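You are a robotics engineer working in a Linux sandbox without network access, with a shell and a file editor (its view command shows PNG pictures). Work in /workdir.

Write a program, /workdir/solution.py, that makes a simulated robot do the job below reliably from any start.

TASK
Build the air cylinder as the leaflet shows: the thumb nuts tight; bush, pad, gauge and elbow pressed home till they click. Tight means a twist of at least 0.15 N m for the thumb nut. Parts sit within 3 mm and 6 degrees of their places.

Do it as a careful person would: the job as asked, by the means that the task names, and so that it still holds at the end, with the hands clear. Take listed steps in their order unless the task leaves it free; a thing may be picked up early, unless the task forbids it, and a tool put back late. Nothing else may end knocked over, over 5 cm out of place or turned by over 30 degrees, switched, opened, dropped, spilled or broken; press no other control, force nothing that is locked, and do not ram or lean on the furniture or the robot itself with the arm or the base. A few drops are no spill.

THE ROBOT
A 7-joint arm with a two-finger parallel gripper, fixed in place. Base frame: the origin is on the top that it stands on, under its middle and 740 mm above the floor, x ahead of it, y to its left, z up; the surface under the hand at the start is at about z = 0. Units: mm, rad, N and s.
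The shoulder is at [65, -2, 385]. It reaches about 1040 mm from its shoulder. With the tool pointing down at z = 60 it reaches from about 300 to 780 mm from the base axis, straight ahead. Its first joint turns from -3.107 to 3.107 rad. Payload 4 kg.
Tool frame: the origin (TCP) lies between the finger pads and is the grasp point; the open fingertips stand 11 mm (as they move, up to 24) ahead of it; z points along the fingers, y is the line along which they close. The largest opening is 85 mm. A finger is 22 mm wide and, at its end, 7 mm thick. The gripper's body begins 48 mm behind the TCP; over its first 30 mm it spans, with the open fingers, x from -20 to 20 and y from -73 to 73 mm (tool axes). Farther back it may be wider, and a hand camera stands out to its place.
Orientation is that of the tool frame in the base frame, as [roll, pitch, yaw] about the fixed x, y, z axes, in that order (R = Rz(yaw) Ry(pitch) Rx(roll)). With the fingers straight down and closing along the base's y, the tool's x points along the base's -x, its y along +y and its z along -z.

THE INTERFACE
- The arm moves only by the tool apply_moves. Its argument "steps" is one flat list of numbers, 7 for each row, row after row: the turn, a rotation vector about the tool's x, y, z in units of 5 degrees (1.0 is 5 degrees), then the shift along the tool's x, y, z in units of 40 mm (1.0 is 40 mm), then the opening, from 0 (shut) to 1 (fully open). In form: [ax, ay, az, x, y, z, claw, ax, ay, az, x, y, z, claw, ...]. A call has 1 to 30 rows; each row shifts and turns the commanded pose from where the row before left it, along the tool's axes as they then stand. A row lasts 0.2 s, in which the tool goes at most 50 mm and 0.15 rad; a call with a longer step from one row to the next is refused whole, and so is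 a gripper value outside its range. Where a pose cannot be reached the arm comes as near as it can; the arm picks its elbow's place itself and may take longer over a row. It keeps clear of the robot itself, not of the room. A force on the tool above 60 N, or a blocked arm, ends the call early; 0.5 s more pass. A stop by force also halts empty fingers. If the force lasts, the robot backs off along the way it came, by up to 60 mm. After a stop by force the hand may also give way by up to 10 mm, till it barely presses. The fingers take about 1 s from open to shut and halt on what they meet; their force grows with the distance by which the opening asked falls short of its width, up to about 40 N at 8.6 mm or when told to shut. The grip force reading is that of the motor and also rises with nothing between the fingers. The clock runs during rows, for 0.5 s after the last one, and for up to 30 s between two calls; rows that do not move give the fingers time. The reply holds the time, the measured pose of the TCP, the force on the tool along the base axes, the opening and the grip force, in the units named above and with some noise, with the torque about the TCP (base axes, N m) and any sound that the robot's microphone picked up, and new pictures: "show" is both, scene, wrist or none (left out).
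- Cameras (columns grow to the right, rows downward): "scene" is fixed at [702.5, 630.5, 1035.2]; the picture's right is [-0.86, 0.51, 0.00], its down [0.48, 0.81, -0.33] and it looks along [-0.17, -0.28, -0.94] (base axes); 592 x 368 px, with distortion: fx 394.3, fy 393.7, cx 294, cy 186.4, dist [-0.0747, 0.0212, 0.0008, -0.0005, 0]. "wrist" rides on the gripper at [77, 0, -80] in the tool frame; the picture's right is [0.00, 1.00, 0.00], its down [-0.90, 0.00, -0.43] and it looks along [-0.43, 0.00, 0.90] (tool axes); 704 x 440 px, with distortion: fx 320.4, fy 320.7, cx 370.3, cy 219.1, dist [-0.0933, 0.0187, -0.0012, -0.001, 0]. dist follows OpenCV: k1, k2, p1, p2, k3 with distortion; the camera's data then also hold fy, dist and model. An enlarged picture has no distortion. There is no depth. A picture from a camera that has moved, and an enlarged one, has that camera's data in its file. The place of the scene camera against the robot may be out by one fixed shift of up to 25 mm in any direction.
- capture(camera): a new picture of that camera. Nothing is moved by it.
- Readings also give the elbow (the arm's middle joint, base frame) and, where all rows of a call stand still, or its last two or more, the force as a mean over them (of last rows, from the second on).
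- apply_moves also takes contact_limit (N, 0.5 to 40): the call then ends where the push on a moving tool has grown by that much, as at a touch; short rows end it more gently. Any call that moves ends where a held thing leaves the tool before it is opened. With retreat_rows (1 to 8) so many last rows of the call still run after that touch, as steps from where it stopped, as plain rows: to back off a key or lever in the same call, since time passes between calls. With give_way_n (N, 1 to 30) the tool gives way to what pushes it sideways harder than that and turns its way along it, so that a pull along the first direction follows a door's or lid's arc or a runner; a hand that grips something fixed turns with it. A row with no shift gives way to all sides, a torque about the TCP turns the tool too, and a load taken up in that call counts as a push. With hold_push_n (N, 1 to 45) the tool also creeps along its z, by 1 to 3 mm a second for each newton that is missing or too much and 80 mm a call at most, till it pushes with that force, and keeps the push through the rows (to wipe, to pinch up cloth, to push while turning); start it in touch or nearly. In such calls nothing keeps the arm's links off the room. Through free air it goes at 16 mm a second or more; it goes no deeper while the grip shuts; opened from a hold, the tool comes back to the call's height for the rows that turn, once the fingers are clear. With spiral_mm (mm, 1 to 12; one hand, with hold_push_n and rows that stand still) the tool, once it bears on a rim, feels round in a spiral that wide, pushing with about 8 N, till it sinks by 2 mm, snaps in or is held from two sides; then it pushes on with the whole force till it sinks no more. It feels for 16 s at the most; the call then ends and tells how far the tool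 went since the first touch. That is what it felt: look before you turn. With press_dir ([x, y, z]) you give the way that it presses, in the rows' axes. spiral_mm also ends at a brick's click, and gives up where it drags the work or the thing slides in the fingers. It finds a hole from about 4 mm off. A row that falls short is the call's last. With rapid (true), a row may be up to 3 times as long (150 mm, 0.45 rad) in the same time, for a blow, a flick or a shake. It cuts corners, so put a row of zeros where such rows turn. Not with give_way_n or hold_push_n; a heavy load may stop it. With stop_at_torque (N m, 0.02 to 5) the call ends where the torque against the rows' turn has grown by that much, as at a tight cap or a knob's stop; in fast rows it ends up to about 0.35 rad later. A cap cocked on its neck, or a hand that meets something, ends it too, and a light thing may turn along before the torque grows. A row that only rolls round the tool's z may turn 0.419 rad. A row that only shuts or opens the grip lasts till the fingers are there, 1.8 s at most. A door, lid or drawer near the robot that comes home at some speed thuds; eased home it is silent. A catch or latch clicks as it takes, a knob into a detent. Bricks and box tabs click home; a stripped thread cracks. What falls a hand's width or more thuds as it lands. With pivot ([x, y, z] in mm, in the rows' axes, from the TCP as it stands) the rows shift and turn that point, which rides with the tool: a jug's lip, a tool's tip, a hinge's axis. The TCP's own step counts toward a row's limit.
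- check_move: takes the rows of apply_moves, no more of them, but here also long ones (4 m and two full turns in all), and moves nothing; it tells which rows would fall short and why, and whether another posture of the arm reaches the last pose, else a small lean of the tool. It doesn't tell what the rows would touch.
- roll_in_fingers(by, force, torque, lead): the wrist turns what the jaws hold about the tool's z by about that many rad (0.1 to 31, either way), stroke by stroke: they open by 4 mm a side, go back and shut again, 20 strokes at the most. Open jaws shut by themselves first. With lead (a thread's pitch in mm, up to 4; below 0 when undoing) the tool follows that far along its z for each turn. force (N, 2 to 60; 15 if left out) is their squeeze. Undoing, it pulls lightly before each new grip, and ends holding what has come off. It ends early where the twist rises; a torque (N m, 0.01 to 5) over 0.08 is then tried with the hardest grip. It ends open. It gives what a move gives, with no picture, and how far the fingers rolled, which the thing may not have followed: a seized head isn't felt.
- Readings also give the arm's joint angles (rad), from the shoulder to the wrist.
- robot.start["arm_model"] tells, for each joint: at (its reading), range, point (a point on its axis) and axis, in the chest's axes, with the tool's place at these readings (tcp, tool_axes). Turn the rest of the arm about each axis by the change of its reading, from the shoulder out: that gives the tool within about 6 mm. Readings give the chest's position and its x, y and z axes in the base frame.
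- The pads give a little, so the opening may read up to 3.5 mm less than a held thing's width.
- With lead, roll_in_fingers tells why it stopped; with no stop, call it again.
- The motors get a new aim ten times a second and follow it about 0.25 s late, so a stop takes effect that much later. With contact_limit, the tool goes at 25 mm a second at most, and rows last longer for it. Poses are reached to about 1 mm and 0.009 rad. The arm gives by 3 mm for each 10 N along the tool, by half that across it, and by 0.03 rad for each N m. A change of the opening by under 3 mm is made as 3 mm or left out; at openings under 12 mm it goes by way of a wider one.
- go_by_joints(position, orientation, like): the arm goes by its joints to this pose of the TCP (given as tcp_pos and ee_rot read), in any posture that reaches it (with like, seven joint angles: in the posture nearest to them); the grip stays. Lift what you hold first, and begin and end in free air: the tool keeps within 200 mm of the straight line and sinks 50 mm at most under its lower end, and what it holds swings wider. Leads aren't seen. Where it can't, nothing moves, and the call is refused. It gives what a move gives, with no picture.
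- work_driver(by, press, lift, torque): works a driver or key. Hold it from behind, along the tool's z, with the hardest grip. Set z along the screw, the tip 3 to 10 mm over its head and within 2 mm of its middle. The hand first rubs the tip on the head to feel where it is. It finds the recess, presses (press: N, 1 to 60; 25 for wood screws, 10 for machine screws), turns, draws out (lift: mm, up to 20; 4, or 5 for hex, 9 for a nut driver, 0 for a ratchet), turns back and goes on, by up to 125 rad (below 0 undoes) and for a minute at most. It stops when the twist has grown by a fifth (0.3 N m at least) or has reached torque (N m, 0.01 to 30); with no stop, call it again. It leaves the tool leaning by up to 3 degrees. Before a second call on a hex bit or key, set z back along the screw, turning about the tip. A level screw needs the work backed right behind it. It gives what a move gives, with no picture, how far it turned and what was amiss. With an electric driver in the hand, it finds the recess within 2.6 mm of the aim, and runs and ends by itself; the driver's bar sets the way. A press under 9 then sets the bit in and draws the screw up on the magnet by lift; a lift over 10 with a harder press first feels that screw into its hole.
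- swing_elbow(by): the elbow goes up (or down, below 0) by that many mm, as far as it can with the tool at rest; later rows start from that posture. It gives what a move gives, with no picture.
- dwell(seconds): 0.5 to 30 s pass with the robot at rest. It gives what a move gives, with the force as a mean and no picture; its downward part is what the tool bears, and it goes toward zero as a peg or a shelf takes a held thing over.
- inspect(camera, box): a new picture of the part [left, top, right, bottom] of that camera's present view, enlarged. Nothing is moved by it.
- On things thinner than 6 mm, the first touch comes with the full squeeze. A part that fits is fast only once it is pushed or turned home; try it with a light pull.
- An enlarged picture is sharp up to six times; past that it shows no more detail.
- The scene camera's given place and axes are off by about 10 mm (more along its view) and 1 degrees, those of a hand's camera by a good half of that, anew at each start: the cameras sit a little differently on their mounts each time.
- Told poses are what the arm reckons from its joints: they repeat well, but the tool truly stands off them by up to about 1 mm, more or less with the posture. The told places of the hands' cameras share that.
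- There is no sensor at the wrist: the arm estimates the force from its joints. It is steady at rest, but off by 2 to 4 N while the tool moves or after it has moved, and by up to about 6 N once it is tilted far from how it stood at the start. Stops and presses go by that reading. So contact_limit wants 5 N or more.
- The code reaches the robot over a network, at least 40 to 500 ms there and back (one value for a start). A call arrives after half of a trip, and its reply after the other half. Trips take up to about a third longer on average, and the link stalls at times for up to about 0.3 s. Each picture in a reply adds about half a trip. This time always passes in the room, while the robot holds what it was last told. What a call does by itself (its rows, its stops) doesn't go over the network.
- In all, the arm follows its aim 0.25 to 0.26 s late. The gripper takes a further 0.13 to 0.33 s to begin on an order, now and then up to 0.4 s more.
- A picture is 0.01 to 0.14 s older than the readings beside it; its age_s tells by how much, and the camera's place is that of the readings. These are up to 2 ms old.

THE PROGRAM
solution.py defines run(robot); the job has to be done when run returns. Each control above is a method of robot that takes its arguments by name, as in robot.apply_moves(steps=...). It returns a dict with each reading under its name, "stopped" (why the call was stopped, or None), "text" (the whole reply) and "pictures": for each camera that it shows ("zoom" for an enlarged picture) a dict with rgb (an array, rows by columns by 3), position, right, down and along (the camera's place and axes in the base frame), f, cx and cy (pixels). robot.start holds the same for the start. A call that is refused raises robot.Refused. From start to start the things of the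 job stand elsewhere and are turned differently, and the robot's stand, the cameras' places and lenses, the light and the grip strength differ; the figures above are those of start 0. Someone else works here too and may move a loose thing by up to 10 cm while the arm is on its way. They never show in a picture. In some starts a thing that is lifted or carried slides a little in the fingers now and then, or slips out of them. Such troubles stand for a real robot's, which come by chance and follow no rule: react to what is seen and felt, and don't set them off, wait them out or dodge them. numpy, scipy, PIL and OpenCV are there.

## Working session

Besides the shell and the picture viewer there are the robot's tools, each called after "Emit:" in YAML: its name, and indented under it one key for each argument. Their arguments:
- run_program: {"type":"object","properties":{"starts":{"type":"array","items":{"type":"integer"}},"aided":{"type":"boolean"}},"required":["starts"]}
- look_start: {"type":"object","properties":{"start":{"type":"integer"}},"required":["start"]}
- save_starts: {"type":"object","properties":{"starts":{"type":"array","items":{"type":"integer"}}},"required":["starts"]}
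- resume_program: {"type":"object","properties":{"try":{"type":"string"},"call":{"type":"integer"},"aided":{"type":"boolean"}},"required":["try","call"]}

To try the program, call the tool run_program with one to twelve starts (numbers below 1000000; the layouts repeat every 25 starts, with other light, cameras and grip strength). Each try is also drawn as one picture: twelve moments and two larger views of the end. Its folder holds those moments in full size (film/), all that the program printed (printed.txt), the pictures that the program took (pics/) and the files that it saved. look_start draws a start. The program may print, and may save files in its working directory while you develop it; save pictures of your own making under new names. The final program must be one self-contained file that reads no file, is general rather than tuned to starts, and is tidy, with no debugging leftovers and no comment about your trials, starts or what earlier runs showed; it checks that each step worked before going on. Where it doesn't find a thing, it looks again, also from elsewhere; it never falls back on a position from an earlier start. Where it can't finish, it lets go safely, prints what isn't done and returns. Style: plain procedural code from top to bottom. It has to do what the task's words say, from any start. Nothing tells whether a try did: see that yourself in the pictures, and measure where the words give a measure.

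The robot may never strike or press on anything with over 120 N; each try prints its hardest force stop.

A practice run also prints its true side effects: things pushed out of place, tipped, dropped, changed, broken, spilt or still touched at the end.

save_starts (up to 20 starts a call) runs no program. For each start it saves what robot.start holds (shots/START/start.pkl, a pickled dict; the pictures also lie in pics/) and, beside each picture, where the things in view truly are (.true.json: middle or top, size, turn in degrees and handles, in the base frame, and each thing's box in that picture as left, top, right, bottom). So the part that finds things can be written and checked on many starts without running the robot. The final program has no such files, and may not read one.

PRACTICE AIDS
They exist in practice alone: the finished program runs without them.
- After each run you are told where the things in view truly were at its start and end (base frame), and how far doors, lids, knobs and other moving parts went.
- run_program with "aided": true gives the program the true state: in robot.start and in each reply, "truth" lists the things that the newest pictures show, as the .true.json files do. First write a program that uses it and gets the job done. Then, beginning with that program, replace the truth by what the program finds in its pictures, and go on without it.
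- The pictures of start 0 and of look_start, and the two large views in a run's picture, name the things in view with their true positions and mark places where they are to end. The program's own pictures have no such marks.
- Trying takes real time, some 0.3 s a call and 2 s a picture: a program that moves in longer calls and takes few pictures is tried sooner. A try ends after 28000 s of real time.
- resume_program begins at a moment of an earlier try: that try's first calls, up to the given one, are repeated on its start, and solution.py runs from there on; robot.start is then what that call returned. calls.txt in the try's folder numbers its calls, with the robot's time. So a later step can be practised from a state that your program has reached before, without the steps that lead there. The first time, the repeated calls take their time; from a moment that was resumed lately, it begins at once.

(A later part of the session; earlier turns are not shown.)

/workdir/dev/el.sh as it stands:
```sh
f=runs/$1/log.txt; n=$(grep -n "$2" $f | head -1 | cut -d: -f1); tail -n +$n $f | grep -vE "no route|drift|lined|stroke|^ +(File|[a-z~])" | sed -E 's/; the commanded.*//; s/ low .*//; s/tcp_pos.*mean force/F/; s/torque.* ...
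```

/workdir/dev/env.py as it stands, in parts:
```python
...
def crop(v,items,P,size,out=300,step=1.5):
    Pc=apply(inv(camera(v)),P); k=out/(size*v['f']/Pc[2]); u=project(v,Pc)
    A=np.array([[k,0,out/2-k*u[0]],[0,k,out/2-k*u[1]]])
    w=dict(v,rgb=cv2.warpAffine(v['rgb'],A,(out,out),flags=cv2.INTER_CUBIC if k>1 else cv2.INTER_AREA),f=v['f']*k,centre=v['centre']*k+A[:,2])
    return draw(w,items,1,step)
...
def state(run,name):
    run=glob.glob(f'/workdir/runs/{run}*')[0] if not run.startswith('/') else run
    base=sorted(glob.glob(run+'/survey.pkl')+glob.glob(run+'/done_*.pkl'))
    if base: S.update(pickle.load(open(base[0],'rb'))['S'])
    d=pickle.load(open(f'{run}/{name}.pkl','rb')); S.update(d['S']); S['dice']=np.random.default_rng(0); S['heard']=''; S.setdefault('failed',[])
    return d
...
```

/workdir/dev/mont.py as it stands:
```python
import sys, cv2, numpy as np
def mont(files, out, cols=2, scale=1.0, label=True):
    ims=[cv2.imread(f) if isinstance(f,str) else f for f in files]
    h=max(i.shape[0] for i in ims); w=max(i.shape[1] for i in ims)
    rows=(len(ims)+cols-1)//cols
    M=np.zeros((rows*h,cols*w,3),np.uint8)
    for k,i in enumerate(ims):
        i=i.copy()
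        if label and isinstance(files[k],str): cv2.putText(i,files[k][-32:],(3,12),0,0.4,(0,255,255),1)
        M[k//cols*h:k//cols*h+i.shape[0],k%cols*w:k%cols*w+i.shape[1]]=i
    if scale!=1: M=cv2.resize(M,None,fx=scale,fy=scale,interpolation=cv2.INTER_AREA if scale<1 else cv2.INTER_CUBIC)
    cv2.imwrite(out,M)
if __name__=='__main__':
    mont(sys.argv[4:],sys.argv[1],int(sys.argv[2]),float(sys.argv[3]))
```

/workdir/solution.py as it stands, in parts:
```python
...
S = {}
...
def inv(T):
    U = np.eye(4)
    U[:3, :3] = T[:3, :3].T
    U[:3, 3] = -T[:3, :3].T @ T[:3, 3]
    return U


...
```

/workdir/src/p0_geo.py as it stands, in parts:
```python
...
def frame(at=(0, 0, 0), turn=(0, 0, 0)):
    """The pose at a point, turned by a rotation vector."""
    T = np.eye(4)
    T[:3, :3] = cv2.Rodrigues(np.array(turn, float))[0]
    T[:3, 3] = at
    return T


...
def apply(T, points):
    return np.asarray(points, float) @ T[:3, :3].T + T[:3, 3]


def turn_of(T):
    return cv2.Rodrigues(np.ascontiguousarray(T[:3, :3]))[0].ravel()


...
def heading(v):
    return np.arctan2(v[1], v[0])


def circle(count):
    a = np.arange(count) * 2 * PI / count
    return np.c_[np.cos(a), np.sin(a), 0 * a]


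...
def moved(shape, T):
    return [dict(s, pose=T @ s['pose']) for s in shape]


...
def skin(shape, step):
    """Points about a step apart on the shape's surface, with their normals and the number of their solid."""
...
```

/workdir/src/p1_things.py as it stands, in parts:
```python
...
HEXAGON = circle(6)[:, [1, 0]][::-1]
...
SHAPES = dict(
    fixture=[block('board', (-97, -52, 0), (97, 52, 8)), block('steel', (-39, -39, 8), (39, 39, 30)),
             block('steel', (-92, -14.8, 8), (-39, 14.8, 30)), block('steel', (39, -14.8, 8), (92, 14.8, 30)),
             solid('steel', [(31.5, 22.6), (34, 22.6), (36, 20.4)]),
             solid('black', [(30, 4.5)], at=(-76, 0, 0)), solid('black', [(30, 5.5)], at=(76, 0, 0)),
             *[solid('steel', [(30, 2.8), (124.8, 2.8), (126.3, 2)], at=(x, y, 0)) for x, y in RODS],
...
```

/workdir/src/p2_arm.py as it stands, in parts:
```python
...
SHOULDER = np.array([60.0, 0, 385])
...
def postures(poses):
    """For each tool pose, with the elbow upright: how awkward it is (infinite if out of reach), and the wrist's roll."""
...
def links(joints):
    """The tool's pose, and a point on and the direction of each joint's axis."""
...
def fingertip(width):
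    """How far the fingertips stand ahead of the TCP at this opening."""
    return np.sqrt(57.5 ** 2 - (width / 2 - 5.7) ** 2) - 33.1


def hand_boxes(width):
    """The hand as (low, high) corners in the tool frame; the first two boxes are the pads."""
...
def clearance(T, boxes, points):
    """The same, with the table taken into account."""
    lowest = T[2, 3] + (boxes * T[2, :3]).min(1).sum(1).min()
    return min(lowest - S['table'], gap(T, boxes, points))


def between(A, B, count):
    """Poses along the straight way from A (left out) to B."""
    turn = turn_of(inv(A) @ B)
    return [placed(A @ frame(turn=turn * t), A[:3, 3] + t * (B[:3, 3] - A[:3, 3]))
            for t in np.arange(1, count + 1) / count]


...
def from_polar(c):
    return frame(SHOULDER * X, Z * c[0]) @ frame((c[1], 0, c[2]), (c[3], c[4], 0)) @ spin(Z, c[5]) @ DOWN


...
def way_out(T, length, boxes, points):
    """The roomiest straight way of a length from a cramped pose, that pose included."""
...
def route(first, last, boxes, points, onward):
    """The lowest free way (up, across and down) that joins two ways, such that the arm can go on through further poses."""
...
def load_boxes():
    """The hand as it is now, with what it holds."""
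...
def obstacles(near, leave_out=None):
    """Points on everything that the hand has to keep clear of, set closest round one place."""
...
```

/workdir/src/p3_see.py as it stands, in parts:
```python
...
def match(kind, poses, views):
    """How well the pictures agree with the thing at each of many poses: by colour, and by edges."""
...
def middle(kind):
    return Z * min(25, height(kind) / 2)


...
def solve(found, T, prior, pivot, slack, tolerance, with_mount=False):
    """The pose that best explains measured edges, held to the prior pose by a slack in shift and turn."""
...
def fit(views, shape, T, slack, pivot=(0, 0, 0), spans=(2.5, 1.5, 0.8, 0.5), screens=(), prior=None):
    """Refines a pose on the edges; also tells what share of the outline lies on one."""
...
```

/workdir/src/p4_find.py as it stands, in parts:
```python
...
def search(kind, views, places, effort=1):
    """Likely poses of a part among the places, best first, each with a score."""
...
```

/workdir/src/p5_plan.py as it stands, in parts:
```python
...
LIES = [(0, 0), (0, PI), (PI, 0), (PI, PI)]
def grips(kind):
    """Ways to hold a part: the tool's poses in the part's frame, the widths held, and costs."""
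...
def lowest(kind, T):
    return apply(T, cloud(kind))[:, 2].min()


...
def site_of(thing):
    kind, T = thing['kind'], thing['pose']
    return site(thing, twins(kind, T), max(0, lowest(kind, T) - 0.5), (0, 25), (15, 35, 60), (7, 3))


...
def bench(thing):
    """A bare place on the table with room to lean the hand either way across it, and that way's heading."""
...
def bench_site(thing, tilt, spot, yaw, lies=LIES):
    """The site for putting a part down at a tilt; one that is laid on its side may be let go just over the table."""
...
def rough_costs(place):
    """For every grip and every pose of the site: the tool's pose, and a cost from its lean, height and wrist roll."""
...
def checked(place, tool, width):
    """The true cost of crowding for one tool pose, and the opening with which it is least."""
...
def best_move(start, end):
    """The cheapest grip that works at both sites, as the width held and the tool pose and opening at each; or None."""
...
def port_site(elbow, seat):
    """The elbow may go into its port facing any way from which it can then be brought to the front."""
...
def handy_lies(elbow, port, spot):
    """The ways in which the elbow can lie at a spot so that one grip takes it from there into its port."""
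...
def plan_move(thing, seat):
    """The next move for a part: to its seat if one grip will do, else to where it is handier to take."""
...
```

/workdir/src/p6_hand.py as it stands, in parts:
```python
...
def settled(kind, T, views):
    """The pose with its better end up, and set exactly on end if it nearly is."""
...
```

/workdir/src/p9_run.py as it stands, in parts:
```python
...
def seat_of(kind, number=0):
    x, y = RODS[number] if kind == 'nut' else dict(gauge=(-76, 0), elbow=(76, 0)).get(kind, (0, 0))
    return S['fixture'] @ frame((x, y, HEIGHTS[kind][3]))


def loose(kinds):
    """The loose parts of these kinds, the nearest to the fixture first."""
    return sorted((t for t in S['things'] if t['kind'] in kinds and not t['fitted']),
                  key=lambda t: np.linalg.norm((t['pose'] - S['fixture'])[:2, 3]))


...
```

View /tmp/a.png

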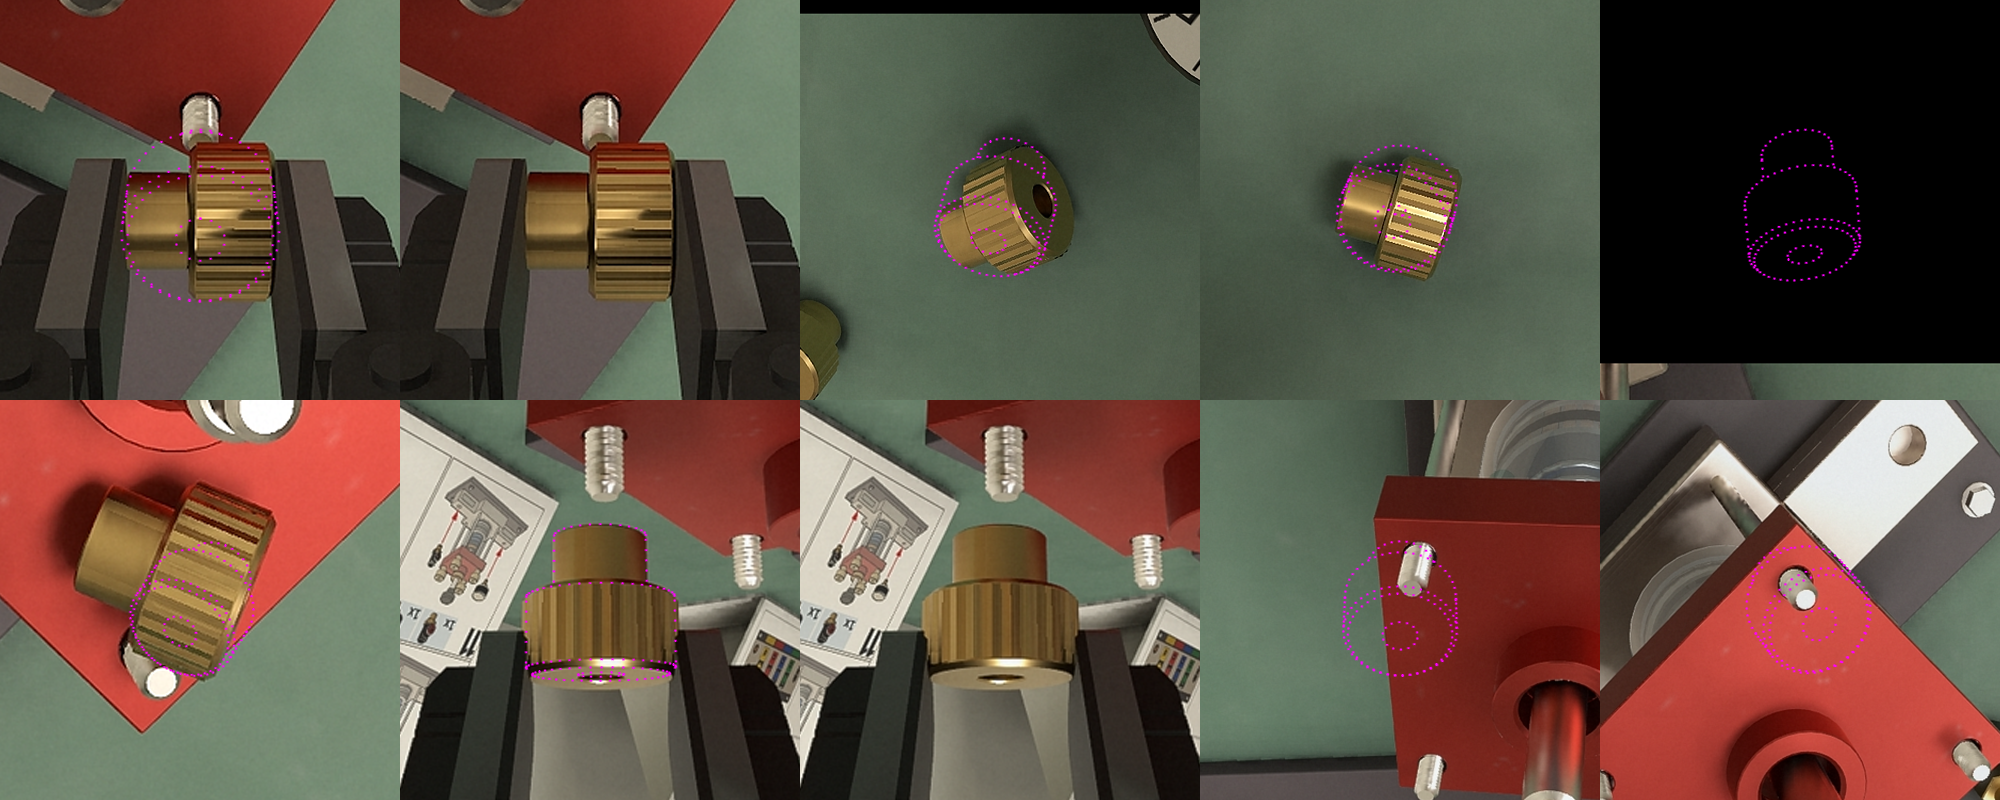

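```bash
cd /workdir && for k in 14 15; do echo == $k; sh dev/el.sh 035_start$k "check gauge" 200 150 | grep -v locate | head -24; done; echo == 18;  sh dev/el.sh 035_start18 "check gauge" 200 150 | grep -v "locate\|gripped" | head -50; grep -h "spiral to" runs/03[15]*/log.txt | cut -c1-60,200-480 | head -5
```

```text
== 14
[931 1905s] check gauge 2 1.72 [-0.4 -0.1 0.4] [ 0.2 0.1 -2.1]
[935 1911s] at [664.7 -49.9 9.9] tilt 92.90
[935 1911s] plan bench 1.91 37 [3, 4] -33.94
[938 1930s] pick elbow agree 0.85 merit 0.60 shift [ 0.1 0.2 -0.1] open 51
[941 1934s] gripped 37.20 of 37 off [ 0.1 -0.3 -0.9] 36.20
[946 1949s] load elbow 0.84 0.86 shift [-0.9 0.2 0.4] turn [-0.4 6.5 0.2] w 37.20
[956 1962s] at [ 371. -390.2 10.3] tilt 94.15
[956 1962s] plan port 6.29 27.20 [64, 30] 113.90
[958 1971s] < go_by_joints None q [-0.6 0.4 -0.1 1.4 0. 1.3 -0. ] F [-0.9 -0.5 -0.2] | 
[958 1971s] no way to [ 462.5 -356.6 51.3]
[962 1982s] at [ 371.2 -390.2 10.2] tilt 94.31
[962 1982s] plan port 11.31 27.20 [64, 30] 112.36
[964 1990s] < go_by_joints None q [-0.5 0.4 -0. 1.4 0. 1.3 -0. ] F [-0.8 -0.8 -0.3] | 
[964 1990s] no way to [ 463. -356.9 50.9]
[968 2002s] at [ 371. -390. 9.9] tilt 94.17
[968 2002s] plan port 16.31 27.20 [64, 30] 113.29
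[970 2009s] < go_by_joints None q [-0.5 0.4 -0. 1.4 0. 1.3 -0. ] F [-1.6 -1.3 0.4] | 
[970 2009s] no way to [ 462.7 -356.6 50.8]
[974 2020s] at [ 371.1 -390. 10.1] tilt 94.43
[974 2020s] plan port 21.32 27.20 [64, 30] 110.53
[976 2028s] < go_by_joints None q [-0.5 0.4 -0. 1.4 0. 1.3 -0. ] F [ 0.4 -1.5 0.4] | 
[976 2028s] no way to [ 463. -356.7 50.6]
[980 2040s] at [ 371.2 -390.1 9.9] tilt 94.41
[980 2040s] plan port 26.32 27.20 [64, 30] 110.15
== 15
[817 1862s] check gauge 2 1.71 [ 0.1 -0. 0.7] [-0.4 0.1 -4.2]
[821 1874s] at [195.6 0.1 17.4] tilt 90.11
[821 1874s] plan bench 3.81 37 [30, 30] -112.67
[823 1894s] < go_by_joints None q [ 0.5 0.4 -0. 1.4 0. 1.3 -0. ] F [ 1.1 -0.9 0.2] | 
[823 1894s] no way to [224.5 23.9 91.2]
[827 1907s] at [195.4 0. 16.6] tilt 90.13
[827 1907s] plan bench 8.90 37 [30, 30] -112.83
[829 1916s] < go_by_joints None q [ 0.5 0.4 -0.1 1.4 0. 1.3 -0. ] F [ 0. -1.4 0.9] | 
[829 1916s] no way to [224.3 23.9 90.4]
[833 1930s] at [195.7 0. 17.2] tilt 89.93
[833 1930s] plan bench 13.82 37 [30, 30] -109.66
[835 1939s] < go_by_joints None q [ 0.5 0.4 -0.1 1.4 0. 1.3 -0. ] F [ 0.5 -1.5 3.2] | 
[835 1939s] no way to [224.4 23.9 91. ]
[839 1953s] at [195.4 0.1 16.8] tilt 90.05
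[839 1953s] plan bench 18.87 37 [30, 30] -111.55
[841 1962s] < go_by_joints None q [ 0.5 0.4 -0.1 1.4 0. 1.3 -0. ] F [-0.7 -2. 2.1] | 
[841 1962s] no way to [224.2 24. 90.6]
[845 1976s] at [195.4 0.2 16.7] tilt 90.12
[845 1976s] plan bench 23.71 37 [30, 30] -112.83
[847 1985s] < go_by_joints None q [ 0.5 0.4 -0.1 1.4 0. 1.3 -0. ] F [ 0.3 -0.3 0.6] | 
[847 1985s] no way to [224.2 24. 90.5]
[851 1999s] at [195.4 0.1 16.7] tilt 89.87
[851 1999s] plan bench 28.86 37 [30, 30] -108.76
[853 2008s] < go_by_joints None q [ 0.5 0.4 -0.1 1.4 0. 1.3 -0. ] F [ 0.6 -1.3 1.2] | 
== 18
[857 1759s] check gauge 2 1.83 [-0.1 -0.3 0.8] [-0.1 0. -3.7]
[861 1767s] at [847.5 401.2 11.2] tilt 93.80
[861 1767s] plan open None None [] 30.19
[866 1792s] drag from [ 1.5 0.7 -1.2] [ 1.5 -2.3 8.2] [-36.4 26.5 0. ]
[867 1796s] dragged [-34.4 27.5 -1.1] [ 3.5 -0.8 5.9]
[872 1806s] at [808.9 426.8 10.1] tilt 93.62
[872 1806s] plan open None None [] 33.72
[878 1824s] drag from [ 0.9 1.5 -0.4] [ 2. -2.1 7. ] [-42.8 -13.9 0. ]
[879 1828s] dragged [-40.1 -12.5 -0.7] [3.7 1.6 6.9]
[884 1838s] at [767.2 415.3 8.1] tilt 90.21
[884 1838s] plan bench 2.96 37 [30, 30] -115.18
[886 1846s] pick elbow agree 0.82 merit 0.53 shift [ 0. 0.2 -0.1] open 51
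[893 1860s] load elbow 0.88 0.88 shift [0.6 0.5 2. ] turn [ 0.3 3.7 -0.4] w 36.80
[904 1874s] at [563.5 -71.7 8.5] tilt 90.39
[904 1874s] plan bench 1.54 37 [0, 0] 5.05
[906 1879s] pick elbow agree 0.80 merit 0.75 shift [ 0. -0. -0.2] open 51
[913 1889s] load elbow 0.86 0.85 shift [-1.3 0.4 0.8] turn [-0.1 -0. 0.4] w 36.80
[924 1904s] at [ 551.1 -127.3 8.3] tilt 90.26
[924 1904s] plan bench 1.54 37 [0, 0] -25.45
[926 1909s] pick elbow agree 0.84 merit 0.68 shift [ 0.2 0.1 -0.2] open 51
[933 1919s] load elbow 0.85 0.84 shift [-1. 0.4 0.6] turn [-0.1 -0.7 0.2] w 36.80
[944 1934s] at [571.2 -71.5 8.2] tilt 90.50
[944 1934s] plan bench 1.55 37 [1, 1] 4.61
[946 1938s] pick elbow agree 0.81 merit 0.69 shift [ 0.1 -0. -0.1] open 51
[953 1947s] load elbow 0.86 0.85 shift [-0.7 0.4 0.2] turn [ 0. -1.6 0.1] w 36.80
[964 1962s] at [571.7 -43.9 8. ] tilt 90.29
[964 1962s] plan bench 1.54 37 [0, 0] 4.23
[966 1967s] pick elbow agree 0.80 merit 0.70 shift [-0. -0. -0.] open 51
[973 1976s] load elbow 0.85 0.85 shift [-0.5 0.4 1.1] turn [ 0. -1.2 0.1] w 36.80
[984 1991s] at [570.9 -71.7 8.2] tilt 90.54
[984 1991s] plan bench 1.55 37 [1, 1] 4.80
[986 1995s] pick elbow agree 0.77 merit 0.71 shift [-0.1 0.1 -0.1] open 51
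[993 2005s] load elbow 0.84 0.82 shift [-1.2 0.4 0.8] turn [ 0.1 -1.6 -0. ] w 36.80
[1003 2019s] at [587.8 -71.2 7.9] tilt 90.43
[1003 2019s] plan bench 1.55 37 [0, 0] 4.52
[1005 2023s] pick elbow agree 0.79 merit 0.70 shift [-0.1 0.2 0.1] open 51
[1012 2032s] load elbow 0.83 0.83 shift [-0.8 0.4 0.9] turn [ 0.1 -0.8 -0.1] w 36.80
[1021 2046s] at [563.7 -71.2 8.3] tilt 90.44
[1021 2046s] plan bench 1.54 37 [0, 0] 4.78
[1023 2050s] pick elbow agree 0.83 merit 0.73 shift [-0.6 -0. -0.1] open 51
[1030 2059s] load elbow 0.84 0.80 shift [-0.8 0.4 0.8] turn [ 0. -0.2 0.1] w 36.80
[1041 2074s] at [563.6 -71.4 8. ] tilt 90.46
[1041 2074s] plan bench 1.55 37 [0, 0] 5.06
[1043 2079s] pick elbow agree 0.79 merit 0.74 shift [ 0. -0. -0.1] open 51
[1050 2089s] load elbow 0.85 0.80 shift [-1.1 0.4 0.6] turn [ 0. -0.9 0.1] w 36.80
[1061 2105s] at [ 499.4 -127.8 8.2] tilt 90.42
[1061 2105s] plan bench 1.55 37 [0, 0] -25.40
[1063 2109s] pick elbow agree 0.80 merit 0.71 shift [ 0.2 -0. -0.1] open 51
[1070 2119s] load elbow 0.86 0.87 shift [-0.9 0.4 0.8] turn [ 0. -1.2 0. ] w 36.80
[1081 2134s] at [ 511.6 -127.6 7.8] tilt 90.36
[310 530s] spiral to 20.19 off [-0.8 -1.6] tcp_pos: [651.8, ouch: [-1.1, -2.5, -8.7] stopped in row 3: it sank and bears again, or is held from two sides; the commanded pose is now the measured one
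[181 365s] spiral to 20.75 off [-1.3 -2.1] tcp_pos: [615.8,  touch: [-2.3, -2.1, -0.5]
[837 1638s] spiral to 22.34 off [-1.1  0.6] tcp_pos: [434.9,t touch: [-1.6, 0.0, -8.2] stopped in row 3: it sank and bears again, or is held from two sides; the commanded pose is now the measured one
[946 1834s] spiral to 19.88 off [-1.2  0.1] tcp_pos: [604.7,st touch: [-0.5, 0.1, -7.8] stopped in row 3: it sank and bears again, or is held from two sides; the commanded pose is now the measured one
[802 1835s] spiral to 21.73 off [-0.7 -0.1] tcp_pos: [609.9,t touch: [-0.8, 0.3, -7.8] stopped in row 3: it sank and bears again, or is held from two sides; the commanded pose is now the measured one
```

```bash
cd /workdir && ls runs/035_start18/ | grep locate | sort -V | tail -4; cat > /tmp/c.py <<'E'
exec(open('/workdir/dev/env.py').read())
def full(run,name):
    d=state(run,name); S['table']=0; S['failed']=[]
    th=loose(['elbow'])[0]
    th['pose']=settled('elbow',max(d['found'],key=lambda f:f[0])[1],d['views'])
    return th,seat_of('elbow')
if __name__=='__main__':
  for run,name in (('035_start18','locate944'),):
    th,seat=full(run,name)
    print(run,'base',apply(inv(S['fixture']),SHOULDER),'yaws',np.degrees([min(S['yaws']),max(S['yaws'])]),'low',lowest('elbow',th['pose']),'\n',th['pose'][:3])
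    holds,widths,own=grips('elbow')
    pl=port_site(th,seat); t1,c1=rough_costs(pl)
    st=site_of(th); t0,c0=rough_costs(st)
    slant=np.degrees(np.arctan2(-holds[:,0,2],-holds[:,2,2])).round()
    for w in (27.2,18.6):
      for s in np.unique(slant[widths==w]):
        for flip in (0,):
          g=np.flatnonzero((widths==w)&(slant==s))
          up=t0[g,0][:,2,:3]; over=t0[g,0][:,2,3]-st['floor']+up[:,2]*fingertip(w)-abs(up[:,0])*11
          ok=sorted({int(round(np.degrees(S['yaws'][i]))) for j in g[np.argsort(-over)[:6]] for i in np.flatnonzero(np.isfinite(c1[j])) if np.isfinite(checked(pl,t1[j,i],w)[0])})
          if abs(s)<=90: print(w,s,len(g),'lean',np.degrees(np.arccos(-up[0,2])).round(),'over',np.sort(over)[::-1][:4],'rough',np.isfinite(c0[g,0]).sum(),'posture',postures(t0[g[0],0])[0],'checked',sum(np.isfinite(checked(st,t0[j,0],w)[0]) for j in g if np.isfinite(c0[j,0])),ok)
E
python3 /tmp/c.py 2>&1 | cut -c1-200 | head -70
```

```text
locate1041.pkl
locate1061.pkl
locate1081.pkl
locate1101.pkl
035_start18 base [-510.35 -227.68  385.24] yaws [-30. 180.] low -0.5018890347933045 
 [[  0.5    0.87  -0.07 571.19]
 [  0.04   0.05   1.   -71.5 ]
 [  0.87  -0.5   -0.01   8.15]]
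27.2 -90.0 30 lean 150.0 over [18.42 18.41 18.4  18.39] rough 0 posture [inf] checked 0 []
27.2 -75.0 37 lean 147.0 over [16.16 16.15 16.14 16.13] rough 0 posture [inf] checked 0 []
27.2 -60.0 35 lean 139.0 over [13.86 13.85 13.84 13.83] rough 0 posture [inf] checked 0 []
27.2 -45.0 38 lean 128.0 over [11.87 11.87 11.86 11.85] rough 0 posture [inf] checked 0 [120]
27.2 -30.0 39 lean 116.0 over [10.36 10.35 10.34 10.33] rough 0 posture [inf] checked 0 [135]
27.2 -15.0 37 lean 103.0 over [9.38 9.37 9.36 9.36] rough 0 posture [0.] checked 0 []
27.2 -0.0 42 lean 90.0 over [9.03 9.02 9.01 9.01] rough 0 posture [0.] checked 0 [-15, 0, 15]
27.2 15.0 37 lean 78.0 over [6.73 6.72 6.71 6.71] rough 0 posture [0.] checked 0 [-30, -15, 0, 15, 30]
27.2 30.0 39 lean 65.0 over [7.66 7.65 5.06 5.05] rough 0 posture [0.] checked 0 []
27.2 45.0 38 lean 53.0 over [6.56 6.55 6.54 3.96] rough 0 posture [0.] checked 0 []
27.2 60.0 35 lean 42.0 over [5.92 5.91 5.9  5.89] rough 0 posture [0.] checked 0 []
27.2 75.0 37 lean 33.0 over [8.21 8.2  8.19 8.18] rough 0 posture [0.] checked 0 []
27.2 90.0 30 lean 30.0 over [8.02 8.01 8.   7.99] rough 0 posture [0.] checked 0 []
18.6 -90.0 15 lean 150.0 over [15.81 15.8  15.79 15.79] rough 0 posture [inf] checked 0 []
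18.6 -75.0 14 lean 147.0 over [13.53 13.52 10.93 10.92] rough 0 posture [inf] checked 0 []
18.6 -60.0 5 lean 139.0 over [6.02 3.42 3.41 3.41] rough 0 posture [inf] checked 0 []
18.6 -45.0 1 lean 128.0 over [-1.17] rough 0 posture [inf] checked 0 []
18.6 45.0 1 lean 53.0 over [3.9] rough 0 posture [0.] checked 0 []
18.6 60.0 5 lean 42.0 over [5.86 3.26 3.25 3.24] rough 0 posture [0.] checked 0 []
18.6 75.0 14 lean 33.0 over [5.55 5.54 5.53 5.52] rough 0 posture [0.] checked 0 []
18.6 90.0 15 lean 30.0 over [5.41 5.4  5.39 5.39] rough 0 posture [0.] checked 0 []
```

```bash
cd /workdir && cat > /tmp/e.py <<'E'
exec(open('/workdir/dev/env.py').read())
out=[]
base=SHAPES['elbow']
for run,name in (('035_start18','locate944'),('035_start14','locate956'),('035_start15','locate821'),('035_start18','locate861')):
    d=state(run,name)
    T0=max(d['found'],key=lambda f:f[0])[1]
    for hexa in (HEXAGON,circle(6)[:,:2]):
        sh=[base[0],dict(base[1],corners=9.3*hexa),*base[2:]]
        T,a=fit(d['views'],sh,T0,(1,1,1,.05,.05,.05),middle('elbow'))
        print(run,name,round(a,3),fit(d['views'],sh[1:2],T,[1e-3]*6,spans=(.6,),screens=moved(sh,T))[1],T[2],apply(T,skin(sh,1)[0])[:,2].min())
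        v=d['views'][0]; out.append(crop(v,[(sh,T)],apply(T,Z*18),55,400))
cv2.imwrite('/tmp/a.png',np.vstack([np.hstack(out[::2]),np.hstack(out[1::2])]))
E
python3 /tmp/e.py
```

```text
035_start18 locate944 0.812 0.8382918 [ 0.87 -0.5  -0.01  8.15] -1.0279979393067542
035_start18 locate944 0.716 0.49278557 [ 0.87 -0.5  -0.02  8.37] -0.15852837051587443
035_start14 locate956 0.842 0.85345966 [ 0.99  0.09 -0.07 10.35] -0.14857638067706702
035_start14 locate956 0.724 0.48221266 [ 0.99  0.09 -0.08 10.54] -0.04831165850641206
035_start15 locate821 0.747 0.73087925 [ 1.    0.06 -0.   17.42] 9.100489498804823
035_start15 locate821 0.68 0.44813582 [ 1.    0.07 -0.   17.42] 8.351296605993726
035_start18 locate861 0.861 0.8639474 [ 0.99  0.11 -0.07 11.17] 0.828308046853584
035_start18 locate861 0.746 0.49511784 [ 0.99  0.13 -0.07 11.32] 0.6397954678570166
```

View /tmp/a.png

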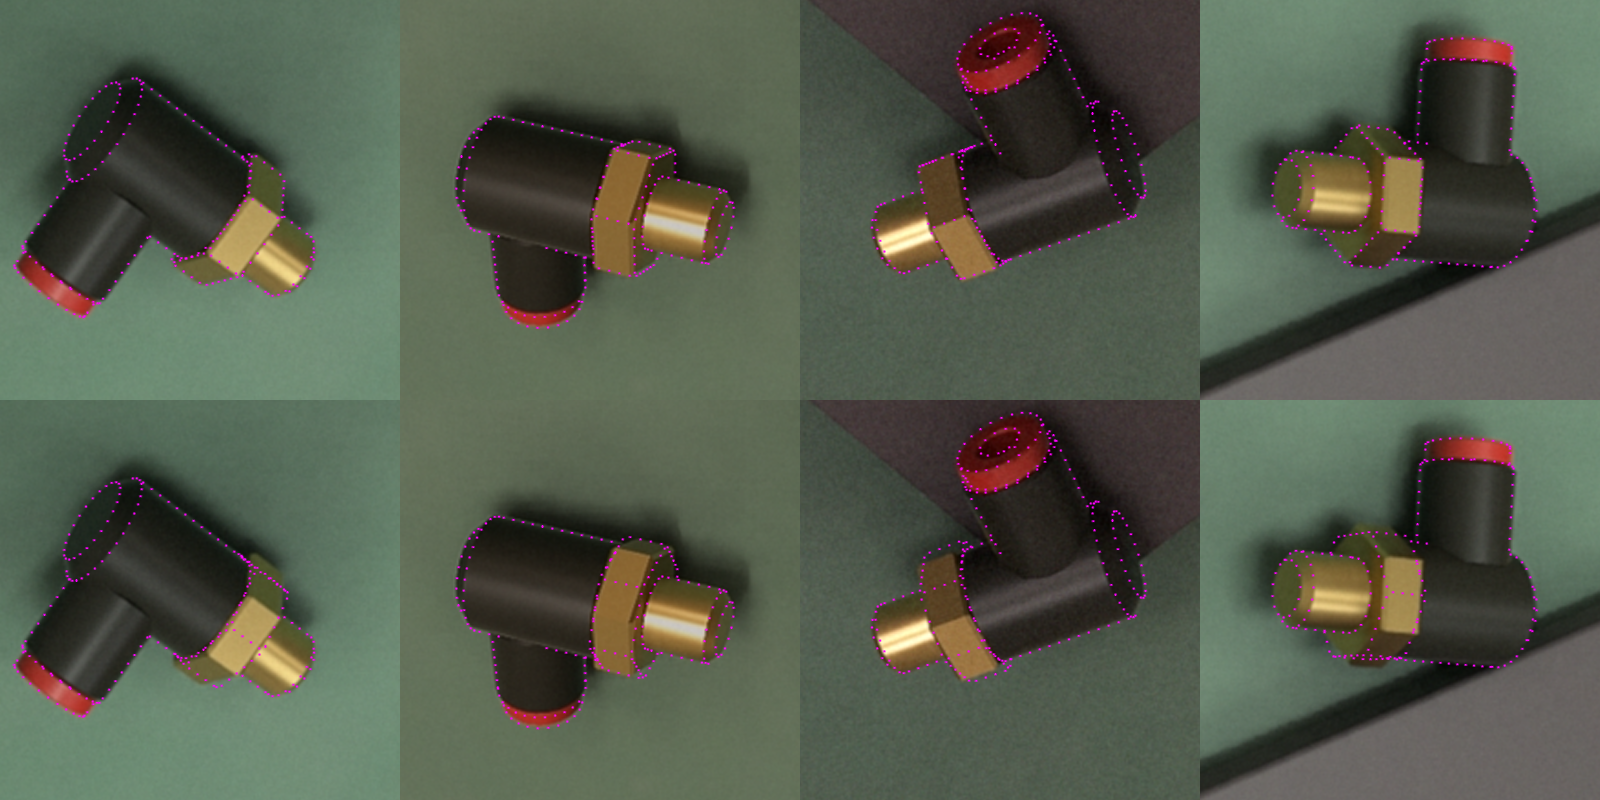

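```bash
cd /workdir && cat > /tmp/c2.py <<'E'
__name__='x'
exec(open('/tmp/c.py').read())
th,seat=full('035_start18','locate944')
holds,widths,own=grips('elbow')
pl=port_site(th,seat); st=site_of(th); t0,c0=rough_costs(st)
sp=bench(th); lies=handy_lies(th,pl,sp); print(sp,lies)
for L in (lies,LIES):
    b=bench_site(th,94,*sp,L); t1,c1=rough_costs(b)
    for w in np.unique(widths):
        g=(widths==w); print(w,g.sum(),np.isfinite(c0[g].min(1)).sum(),np.isfinite(c1[g].min(1)).sum(),np.isfinite(c0[g].min(1)+c1[g].min(1)).sum())
    m=best_move(st,b); print(m and (m['cost'],m['width']))
for run,name in (('035_start14','locate956'),('035_start15','locate821')):
    th,seat=full(run,name)
    m=plan_move(th,seat); T=m['take']['tool']; before=T@frame(-60*Z)
    print(run,m['to'],m['cost'],T[:3],postures([T,before]))
    bearing = heading(apply(S['fixture'], (0, -100, 0)) - SHOULDER)
    U=from_polar([bearing,470,380,0,0,0]); S['joints']=np.array([bearing,.42,0,1.38,0,1.33,0]); S['tool']=links(S['joints'])[0]; S['held']=None
    boxes=np.vstack([load_boxes(),hand_boxes(m['take']['opening'])[:10]]); pts=obstacles(T[:3,3])
    print('clear',clearance(before,boxes,pts),[len(way_out(before,l,boxes,pts)) for l in (60,140)])
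    _af=arm_follows
    def arm_follows(way):
        joints, now, (low, high) = S['joints'], S['joints'], np.transpose(S['arm']['range'])
        for n,goal in enumerate(way):
            for _ in range(2):
                T, points, axes = links(joints)
                J = np.c_[np.cross(axes, T[:3, 3] - points), axes].T
                step = J.T @ np.linalg.solve(J @ J.T + 1e-6 * np.eye(6), np.r_[(goal - T)[:3, 3], turn_of(goal @ inv(T))])
                joints = joints + step
            why=[(joints < low + 0.05).any() or (joints > high - 0.05).any(),abs(step).max() > 0.05,abs(joints[2]) > max(1.3, abs(now[2]) + 0.1),joints[5] * np.sign(now[5]) < min(0.2, abs(now[5]) - 0.05),min(((S['room'] - p) ** 2).sum(1).min() for p in (points[3], (points[3] + points[5]) / 2)) < 85 ** 2]
            if any(why): print('   fail',n,len(way),np.array(why,int),joints); return False
        return True
    for lead in (0,140):
        print(lead,route(way_out(S['tool'],lead,boxes,pts),way_out(before,lead,boxes,pts)[::-1],boxes,pts,between(before,T,4)) is not None)
    arm_follows=_af
E
python3 /tmp/c2.py 2>&1 | cut -c1-200 | uniq | head -90
```

```text
(array([ 570.34, -100.4 ,   -0.24]), np.float64(0.9765429100839863)) [(0, 0), (3.141592653589793, 0)]
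10.0 467 7 68 0
13.0 853 149 70 0
16.0 1567 0 0 0
18.6 362 0 87 0
27.2 588 0 133 0
37.0 2800 133 376 0
None
10.0 467 7 136 7
13.0 853 149 124 21
16.0 1567 0 0 0
18.6 362 0 172 0
27.2 588 0 266 0
37.0 2800 133 752 67
(np.float64(2.348206146388617), np.float64(37.0))
035_start14 port 6.294871281289783 [[  -0.42   -0.29   -0.86  410.82]
 [  -0.13    0.96   -0.26 -372.29]
 [   0.9     0.     -0.44   25.16]] (array([ 0., inf]), array([-2.5 , -2.32]))
clear 31.63790239621679 [7, 15]
   fail 28 34 [1 1 0 0 0] [-0.47  1.9   0.75 -0.31  0.01  2.34 -2.23]
   fail 30 36 [1 1 0 0 0] [-0.41  1.83  0.76 -0.1   0.01  2.22 -2.31]
   fail 29 37 [1 0 0 0 0] [-0.28  1.63  0.74  0.34  0.05  2.   -2.27]
   fail 30 39 [1 0 0 0 0] [-0.27  1.6   0.72  0.37  0.07  2.   -2.25]
   fail 22 45 [1 0 0 0 0] [-0.18  1.09  0.7   0.62  0.27  2.02 -1.89]
   fail 23 48 [1 0 0 0 0] [-0.17  1.    0.65  0.66  0.3   1.99 -1.82]
   fail 24 51 [1 0 0 0 0] [-0.17  0.96  0.64  0.64  0.34  2.   -1.81]
   fail 28 55 [1 0 0 0 0] [-0.15  0.93  0.68  0.61  0.41  2.   -1.95]
   fail 25 59 [1 0 0 0 0] [-0.16  0.75  0.53  0.61  0.39  1.99 -1.55]
   fail 10 66 [1 0 0 0 0] [-0.5   0.47  0.02  0.58 -0.01  2.03  0.  ]
   fail 18 75 [1 0 0 0 0] [-0.39  0.4   0.12  0.45  0.14  2.   -0.33]
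   fail 37 49 [1 0 0 0 0] [-0.47  1.48 -0.36  0.61  0.89  1.92  3.03]
   fail 37 51 [1 0 0 0 0] [-0.49  1.34 -0.39  0.81  0.93  1.85  3.07]
   fail 36 53 [1 0 0 0 0] [-0.49  1.26 -0.4   0.79  0.91  1.93  3.06]
   fail 35 55 [1 0 0 0 0] [-0.49  1.19 -0.4   0.78  0.91  2.    3.09]
   fail 27 61 [1 0 0 0 0] [-0.49  0.89 -0.36  0.82  0.77  2.    2.5 ]
   fail 28 64 [1 0 0 0 0] [-0.48  0.83 -0.34  0.81  0.75  2.    2.42]
   fail 28 67 [1 0 0 0 0] [-0.47  0.78 -0.32  0.79  0.74  2.01  2.36]
   fail 28 71 [1 0 0 0 0] [-0.46  0.7  -0.29  0.77  0.7   2.    2.2 ]
   fail 24 75 [1 0 0 0 0] [-0.44  0.6  -0.2   0.69  0.54  2.    1.68]
   fail 10 83 [1 0 0 0 0] [-0.5   0.47  0.02  0.58 -0.01  2.03  0.  ]
   fail 20 92 [1 0 0 0 0] [-0.44  0.4  -0.01  0.45  0.19  2.    0.6 ]
0 False
   fail 41 62 [1 0 0 0 0] [-0.25  1.4   0.65  0.53  0.15  1.99 -2.05]
   fail 43 64 [1 0 0 0 0] [-0.25  1.42  0.69  0.5   0.17  2.01 -2.18]
   fail 39 65 [1 0 0 0 0] [-0.21  1.22  0.68  0.61  0.25  2.   -2.04]
   fail 36 67 [1 0 0 0 0] [-0.19  1.05  0.63  0.65  0.29  2.   -1.85]
   fail 52 74 [1 0 0 0 0] [-0.24  1.34  0.59  0.56  0.28  1.99 -2.2 ]
   fail 28 78 [1 0 0 0 0] [-0.23  0.63  0.37  0.62  0.31  1.99 -1.07]
   fail 16 79 [1 0 0 0 0] [-0.5   0.49  0.01  0.62 -0.01  2.02  0.  ]
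   fail 18 84 [1 0 0 0 0] [-0.5   0.45  0.02  0.54 -0.01  2.04  0.  ]
   fail 68 89 [1 0 0 0 0] [-0.27  1.37  0.49  0.54  0.34  2.   -2.25]
   fail 79 100 [1 0 0 0 0] [-0.29  1.37  0.41  0.54  0.4   2.01 -2.28]
   fail 88 109 [1 0 0 0 0] [-0.3   1.36  0.34  0.55  0.46  2.   -2.3 ]
   fail 47 77 [1 0 0 0 0] [-0.49  1.13 -0.37  0.77  0.81  2.    2.73]
   fail 47 79 [1 0 0 0 0] [-0.49  1.06 -0.38  0.8   0.85  2.    2.87]
   fail 41 81 [1 0 0 0 0] [-0.48  0.89 -0.33  0.8   0.73  2.    2.39]
   fail 36 83 [1 0 0 0 0] [-0.47  0.77 -0.28  0.78  0.63  1.99  2.03]
   fail 34 90 [1 0 0 0 0] [-0.44  0.63 -0.24  0.71  0.63  2.    1.95]
   fail 28 94 [1 0 0 0 0] [-0.45  0.55 -0.14  0.66  0.4   1.99  1.22]
   fail 16 96 [1 0 0 0 0] [-0.5   0.49  0.01  0.62 -0.01  2.02  0.  ]
   fail 18 101 [1 0 0 0 0] [-0.5   0.45  0.02  0.54 -0.01  2.04  0.  ]
   fail 51 106 [1 0 0 0 0] [-0.28  0.54 -0.09  0.51  0.89  1.98  3.01]
   fail 56 116 [1 0 0 0 0] [-0.23  0.44 -0.06  0.49  0.93  1.88  3.01]
   fail 62 125 [1 0 0 0 0] [-0.18  0.36 -0.03  0.49  1.    1.73  3.1 ]
140 False
035_start15 bench 3.8109634450130114 [[ -0.3   -0.94  -0.18 213.87]
 [ -0.81   0.35  -0.47  -4.13]
 [  0.5    0.    -0.87  39.26]] (array([ 0., inf]), array([2.42, 3.02]))
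clear 29.915306 [7, 15]
   fail 32 34 [0 0 0 1 0] [ 0.91  1.01  0.4   2.47 -0.34  0.16 -2.2 ]
   fail 34 36 [0 0 0 1 0] [ 0.89  1.01  0.37  2.47 -0.19  0.15 -2.35]
   fail 36 38 [0 0 0 1 0] [ 0.87  1.    0.34  2.47 -0.02  0.15 -2.52]
   fail 38 40 [0 0 0 1 0] [ 0.85  1.    0.32  2.47  0.12  0.15 -2.66]
   fail 43 45 [0 0 0 1 0] [ 0.83  0.99  0.29  2.47  0.3   0.15 -2.84]
   fail 46 48 [0 0 0 1 0] [ 0.82  0.99  0.28  2.47  0.35  0.16 -2.9 ]
   fail 49 51 [0 0 0 1 0] [ 0.81  0.99  0.27  2.47  0.39  0.16 -2.93]
   fail 53 55 [0 0 0 1 0] [ 0.81  0.99  0.27  2.47  0.41  0.16 -2.96]
   fail 32 59 [1 0 0 0 0] [ 0.79 -0.08  0.14  1.64  0.3   2.   -2.42]
   fail 10 66 [1 0 0 0 0] [ 0.53  0.47  0.02  0.58 -0.01  2.03  0.  ]
   fail 16 75 [1 0 0 0 0] [ 0.55  0.33  0.05  0.54  0.02  2.   -0.14]
0 False
   fail 60 62 [0 0 0 1 0] [ 0.84  0.99  0.31  2.47  0.2   0.15 -2.74]
   fail 62 64 [0 0 0 1 0] [ 0.83  0.99  0.29  2.47  0.29  0.15 -2.83]
   fail 64 66 [0 0 0 1 0] [ 0.82  0.99  0.28  2.47  0.35  0.16 -2.9 ]
   fail 66 68 [0 0 0 1 0] [ 0.81  0.99  0.27  2.47  0.39  0.16 -2.94]
   fail 71 73 [0 0 0 1 0] [ 0.81  0.99  0.27  2.47  0.42  0.16 -2.96]
   fail 37 76 [1 0 0 0 0] [ 0.79 -0.02  0.2   1.48  0.3   2.   -1.98]
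   fail 16 79 [1 0 0 0 0] [ 0.53  0.49  0.01  0.62 -0.01  2.02  0.  ]
   fail 18 83 [1 0 0 0 0] [ 0.53  0.45  0.02  0.54 -0.01  2.04  0.  ]
   fail 26 89 [1 0 0 0 0] [ 0.58  0.26  0.1   0.66  0.07  2.01 -0.36]
```

```bash
cd /workdir && cat > dev/stat.py <<'E'
import sys,glob,re,collections,numpy as np
D=collections.defaultdict(list)
for pat in sys.argv[1:]:
  for f in glob.glob(f'/workdir/runs/{pat}*/log.txt'):
    tag=f.split('/')[-2].replace('_start',':')
    for l in open(f):
        n=re.match(r'\[(\d+)',l); n=n and n.group(1)
        m=re.search(r'locate (\w+) ([\d.]+) \[([\d.-]+)',l)
        if m and float(m.group(3))>0.7: D['locate',m.group(1)].append((float(m.group(3)),tag+'@'+n))
        m=re.search(r'pick (\w+) agree ([\d.]+) merit ([\d.-]+)',l)
        if m: D['pick',m.group(1)].append((round(float(m.group(2))+float(m.group(3)),2),tag+'@'+n))
        m=re.search(r'load (\w+) ([\d.]+) ([\d.-]+)',l)
        if m: D['load',m.group(1)].append((max(float(m.group(2)),float(m.group(3))),tag+'@'+n))
        m=re.search(r'check (\w+) \d ([\d.-]+)',l)
        if m: D['check',m.group(1)].append((float(m.group(2)),tag+'@'+n))
for k in sorted(D):
    v=sorted(D[k]); print(k[0],k[1],len(v),'med',v[len(v)//2][0],'low',' '.join(f'{a}({b})' for a,b in v[:4]))
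E
python3 dev/stat.py 028 035 031
```

```text
check barrel 17 med 1.36 low 1.27(035:12@100) 1.28(035:15@104) 1.3(028:0@77) 1.33(028:15@81)
check bush 12 med 1.29 low 1.22(035:24@735) 1.24(035:12@781) 1.25(035:18@789) 1.26(028:15@799)
check cap 17 med 1.74 low 1.62(035:15@236) 1.63(035:12@237) 1.65(028:1@272) 1.67(028:15@233)
check elbow 20 med 1.66 low 1.58(035:6@1021) 1.6(031:19@317) 1.6(035:12@953) 1.6(035:12@965)
check gauge 8 med 1.77 low 1.71(035:15@817) 1.72(035:14@931) 1.73(035:24@819) 1.77(035:6@918)
check nut 63 med 1.73 low 1.61(028:1@341) 1.61(035:7@462) 1.62(035:12@282) 1.64(028:0@339)
check pad 11 med 1.64 low 1.55(028:10@863) 1.6(035:24@783) 1.61(035:6@884) 1.62(035:14@897)
check piston 17 med 1.23 low 1.14(035:15@131) 1.15(028:15@109) 1.17(035:6@127) 1.18(028:0@123)
check ring 17 med 1.12 low 1.02(028:1@213) 1.07(028:4@157) 1.07(035:16@184) 1.08(035:12@183)
check spring 17 med 0.99 low 0.89(028:1@246) 0.91(028:4@183) 0.91(035:24@211) 0.93(028:10@222)
check tube 17 med 0.8 low 0.66(035:12@155) 0.73(028:0@151) 0.76(035:24@134) 0.77(035:18@155)
load barrel 34 med 0.71 low 0.63(028:15@66) 0.65(028:9@68) 0.66(035:15@89) 0.67(035:12@89)
load bush 18 med 0.87 low 0.82(035:12@737) 0.83(035:12@715) 0.83(035:14@844) 0.84(035:7@1028)
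load cap 35 med 0.81 low 0.74(035:24@227) 0.75(035:24@224) 0.76(035:12@222) 0.76(035:12@226)
load elbow 77 med 0.85 low 0.62(031:13@102) 0.62(035:6@992) 0.72(035:12@941) 0.74(035:12@867)
load gauge 78 med 0.69 low 0.61(028:4@1101) 0.63(028:4@1088) 0.63(028:4@1108) 0.63(028:4@1112)
load nut 107 med 0.89 low 0.44(035:6@351) 0.47(035:16@444) 0.61(035:21@323) 0.7(035:18@425)
load pad 13 med 0.8 low 0.72(035:12@797) 0.74(035:24@764) 0.76(035:15@763) 0.79(028:10@837)
load piston 44 med 0.63 low 0.48(028:0@90) 0.49(035:21@96) 0.52(035:14@96) 0.55(035:18@115)
load ring 21 med 0.84 low 0.76(035:18@171) 0.79(028:0@166) 0.79(035:12@172) 0.79(035:24@151)
load spring 19 med 0.77 low 0.73(035:12@199) 0.73(035:15@197) 0.75(028:15@190) 0.75(035:24@200)
load tube 17 med 0.83 low 0.76(035:12@144) 0.78(035:14@182) 0.8(035:18@145) 0.81(028:1@175)
locate barrel 24 med 1.21 low 0.83(028:2@61) 0.95(028:2@57) 0.95(035:24@59) 1.04(035:7@67)
locate bush 18 med 1.67 low 1.49(035:12@727) 1.52(035:12@702) 1.55(035:16@804) 1.58(035:16@829)
locate cap 17 med 1.84 low 1.71(035:5@253) 1.75(035:18@209) 1.76(035:24@215) 1.79(028:15@205)
locate elbow 128 med 1.62 low 1.03(028:10@60) 1.04(028:10@74) 1.27(031:13@68) 1.31(031:13@55)
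locate gauge 34 med 1.8 low 0.87(028:1@1019) 0.91(028:4@798) 1.37(028:4@856) 1.38(028:4@995)
locate nut 144 med 1.85 low 0.71(028:8@326) 0.74(028:8@523) 0.78(035:21@341) 0.86(028:8@330)
locate pad 24 med 1.67 low 1.47(028:15@823) 1.53(035:24@750) 1.58(035:6@854) 1.61(028:10@817)
locate piston 27 med 1.51 low 1.22(035:21@107) 1.28(035:7@95) 1.3(035:7@115) 1.33(035:14@86)
locate ring 24 med 1.96 low 1.66(035:7@201) 1.79(035:14@197) 1.81(031:17@62) 1.88(035:18@159)
locate spring 19 med 1.67 low 1.08(035:24@166) 1.16(035:24@187) 1.59(028:1@217) 1.6(035:18@186)
locate tube 23 med 1.9 low 1.69(035:14@166) 1.76(035:21@165) 1.78(035:21@156) 1.8(035:21@174)
pick barrel 19 med 1.26 low 0.93(028:9@59) 0.96(035:24@61) 0.97(035:6@78) 1.03(028:1@100)
pick bush 17 med 1.52 low 1.34(035:12@751) 1.41(035:12@729) 1.41(035:14@834) 1.44(035:7@1020)
pick cap 17 med 1.6 low 1.44(035:12@215) 1.54(028:8@194) 1.55(028:10@228) 1.55(028:15@207)
pick elbow 82 med 1.5 low 1.19(028:10@76) 1.24(028:10@63) 1.29(031:3@166) 1.3(031:19@262)
pick gauge 32 med 1.55 low 1.15(028:4@858) 1.25(028:4@1067) 1.25(028:4@1211) 1.25(028:4@1286)
pick nut 129 med 1.69 low 0.43(035:6@333) 0.89(035:5@88) 0.9(035:6@344) 1.02(035:16@436)
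pick pad 13 med 1.58 low 1.19(035:12@787) 1.43(028:10@819) 1.54(035:6@856) 1.56(028:15@805)
pick piston 27 med 1.41 low 1.09(035:14@107) 1.14(035:7@97) 1.15(035:14@88) 1.17(035:18@88)
pick ring 22 med 1.74 low 1.35(035:12@162) 1.6(028:1@192) 1.63(035:21@217) 1.64(035:7@207)
pick spring 19 med 1.64 low 0.93(035:24@189) 0.94(035:24@168) 1.41(028:1@219) 1.42(028:10@204)
pick tube 20 med 1.64 low 1.49(035:14@172) 1.51(035:18@136) 1.56(028:15@116) 1.56(035:21@192)
```

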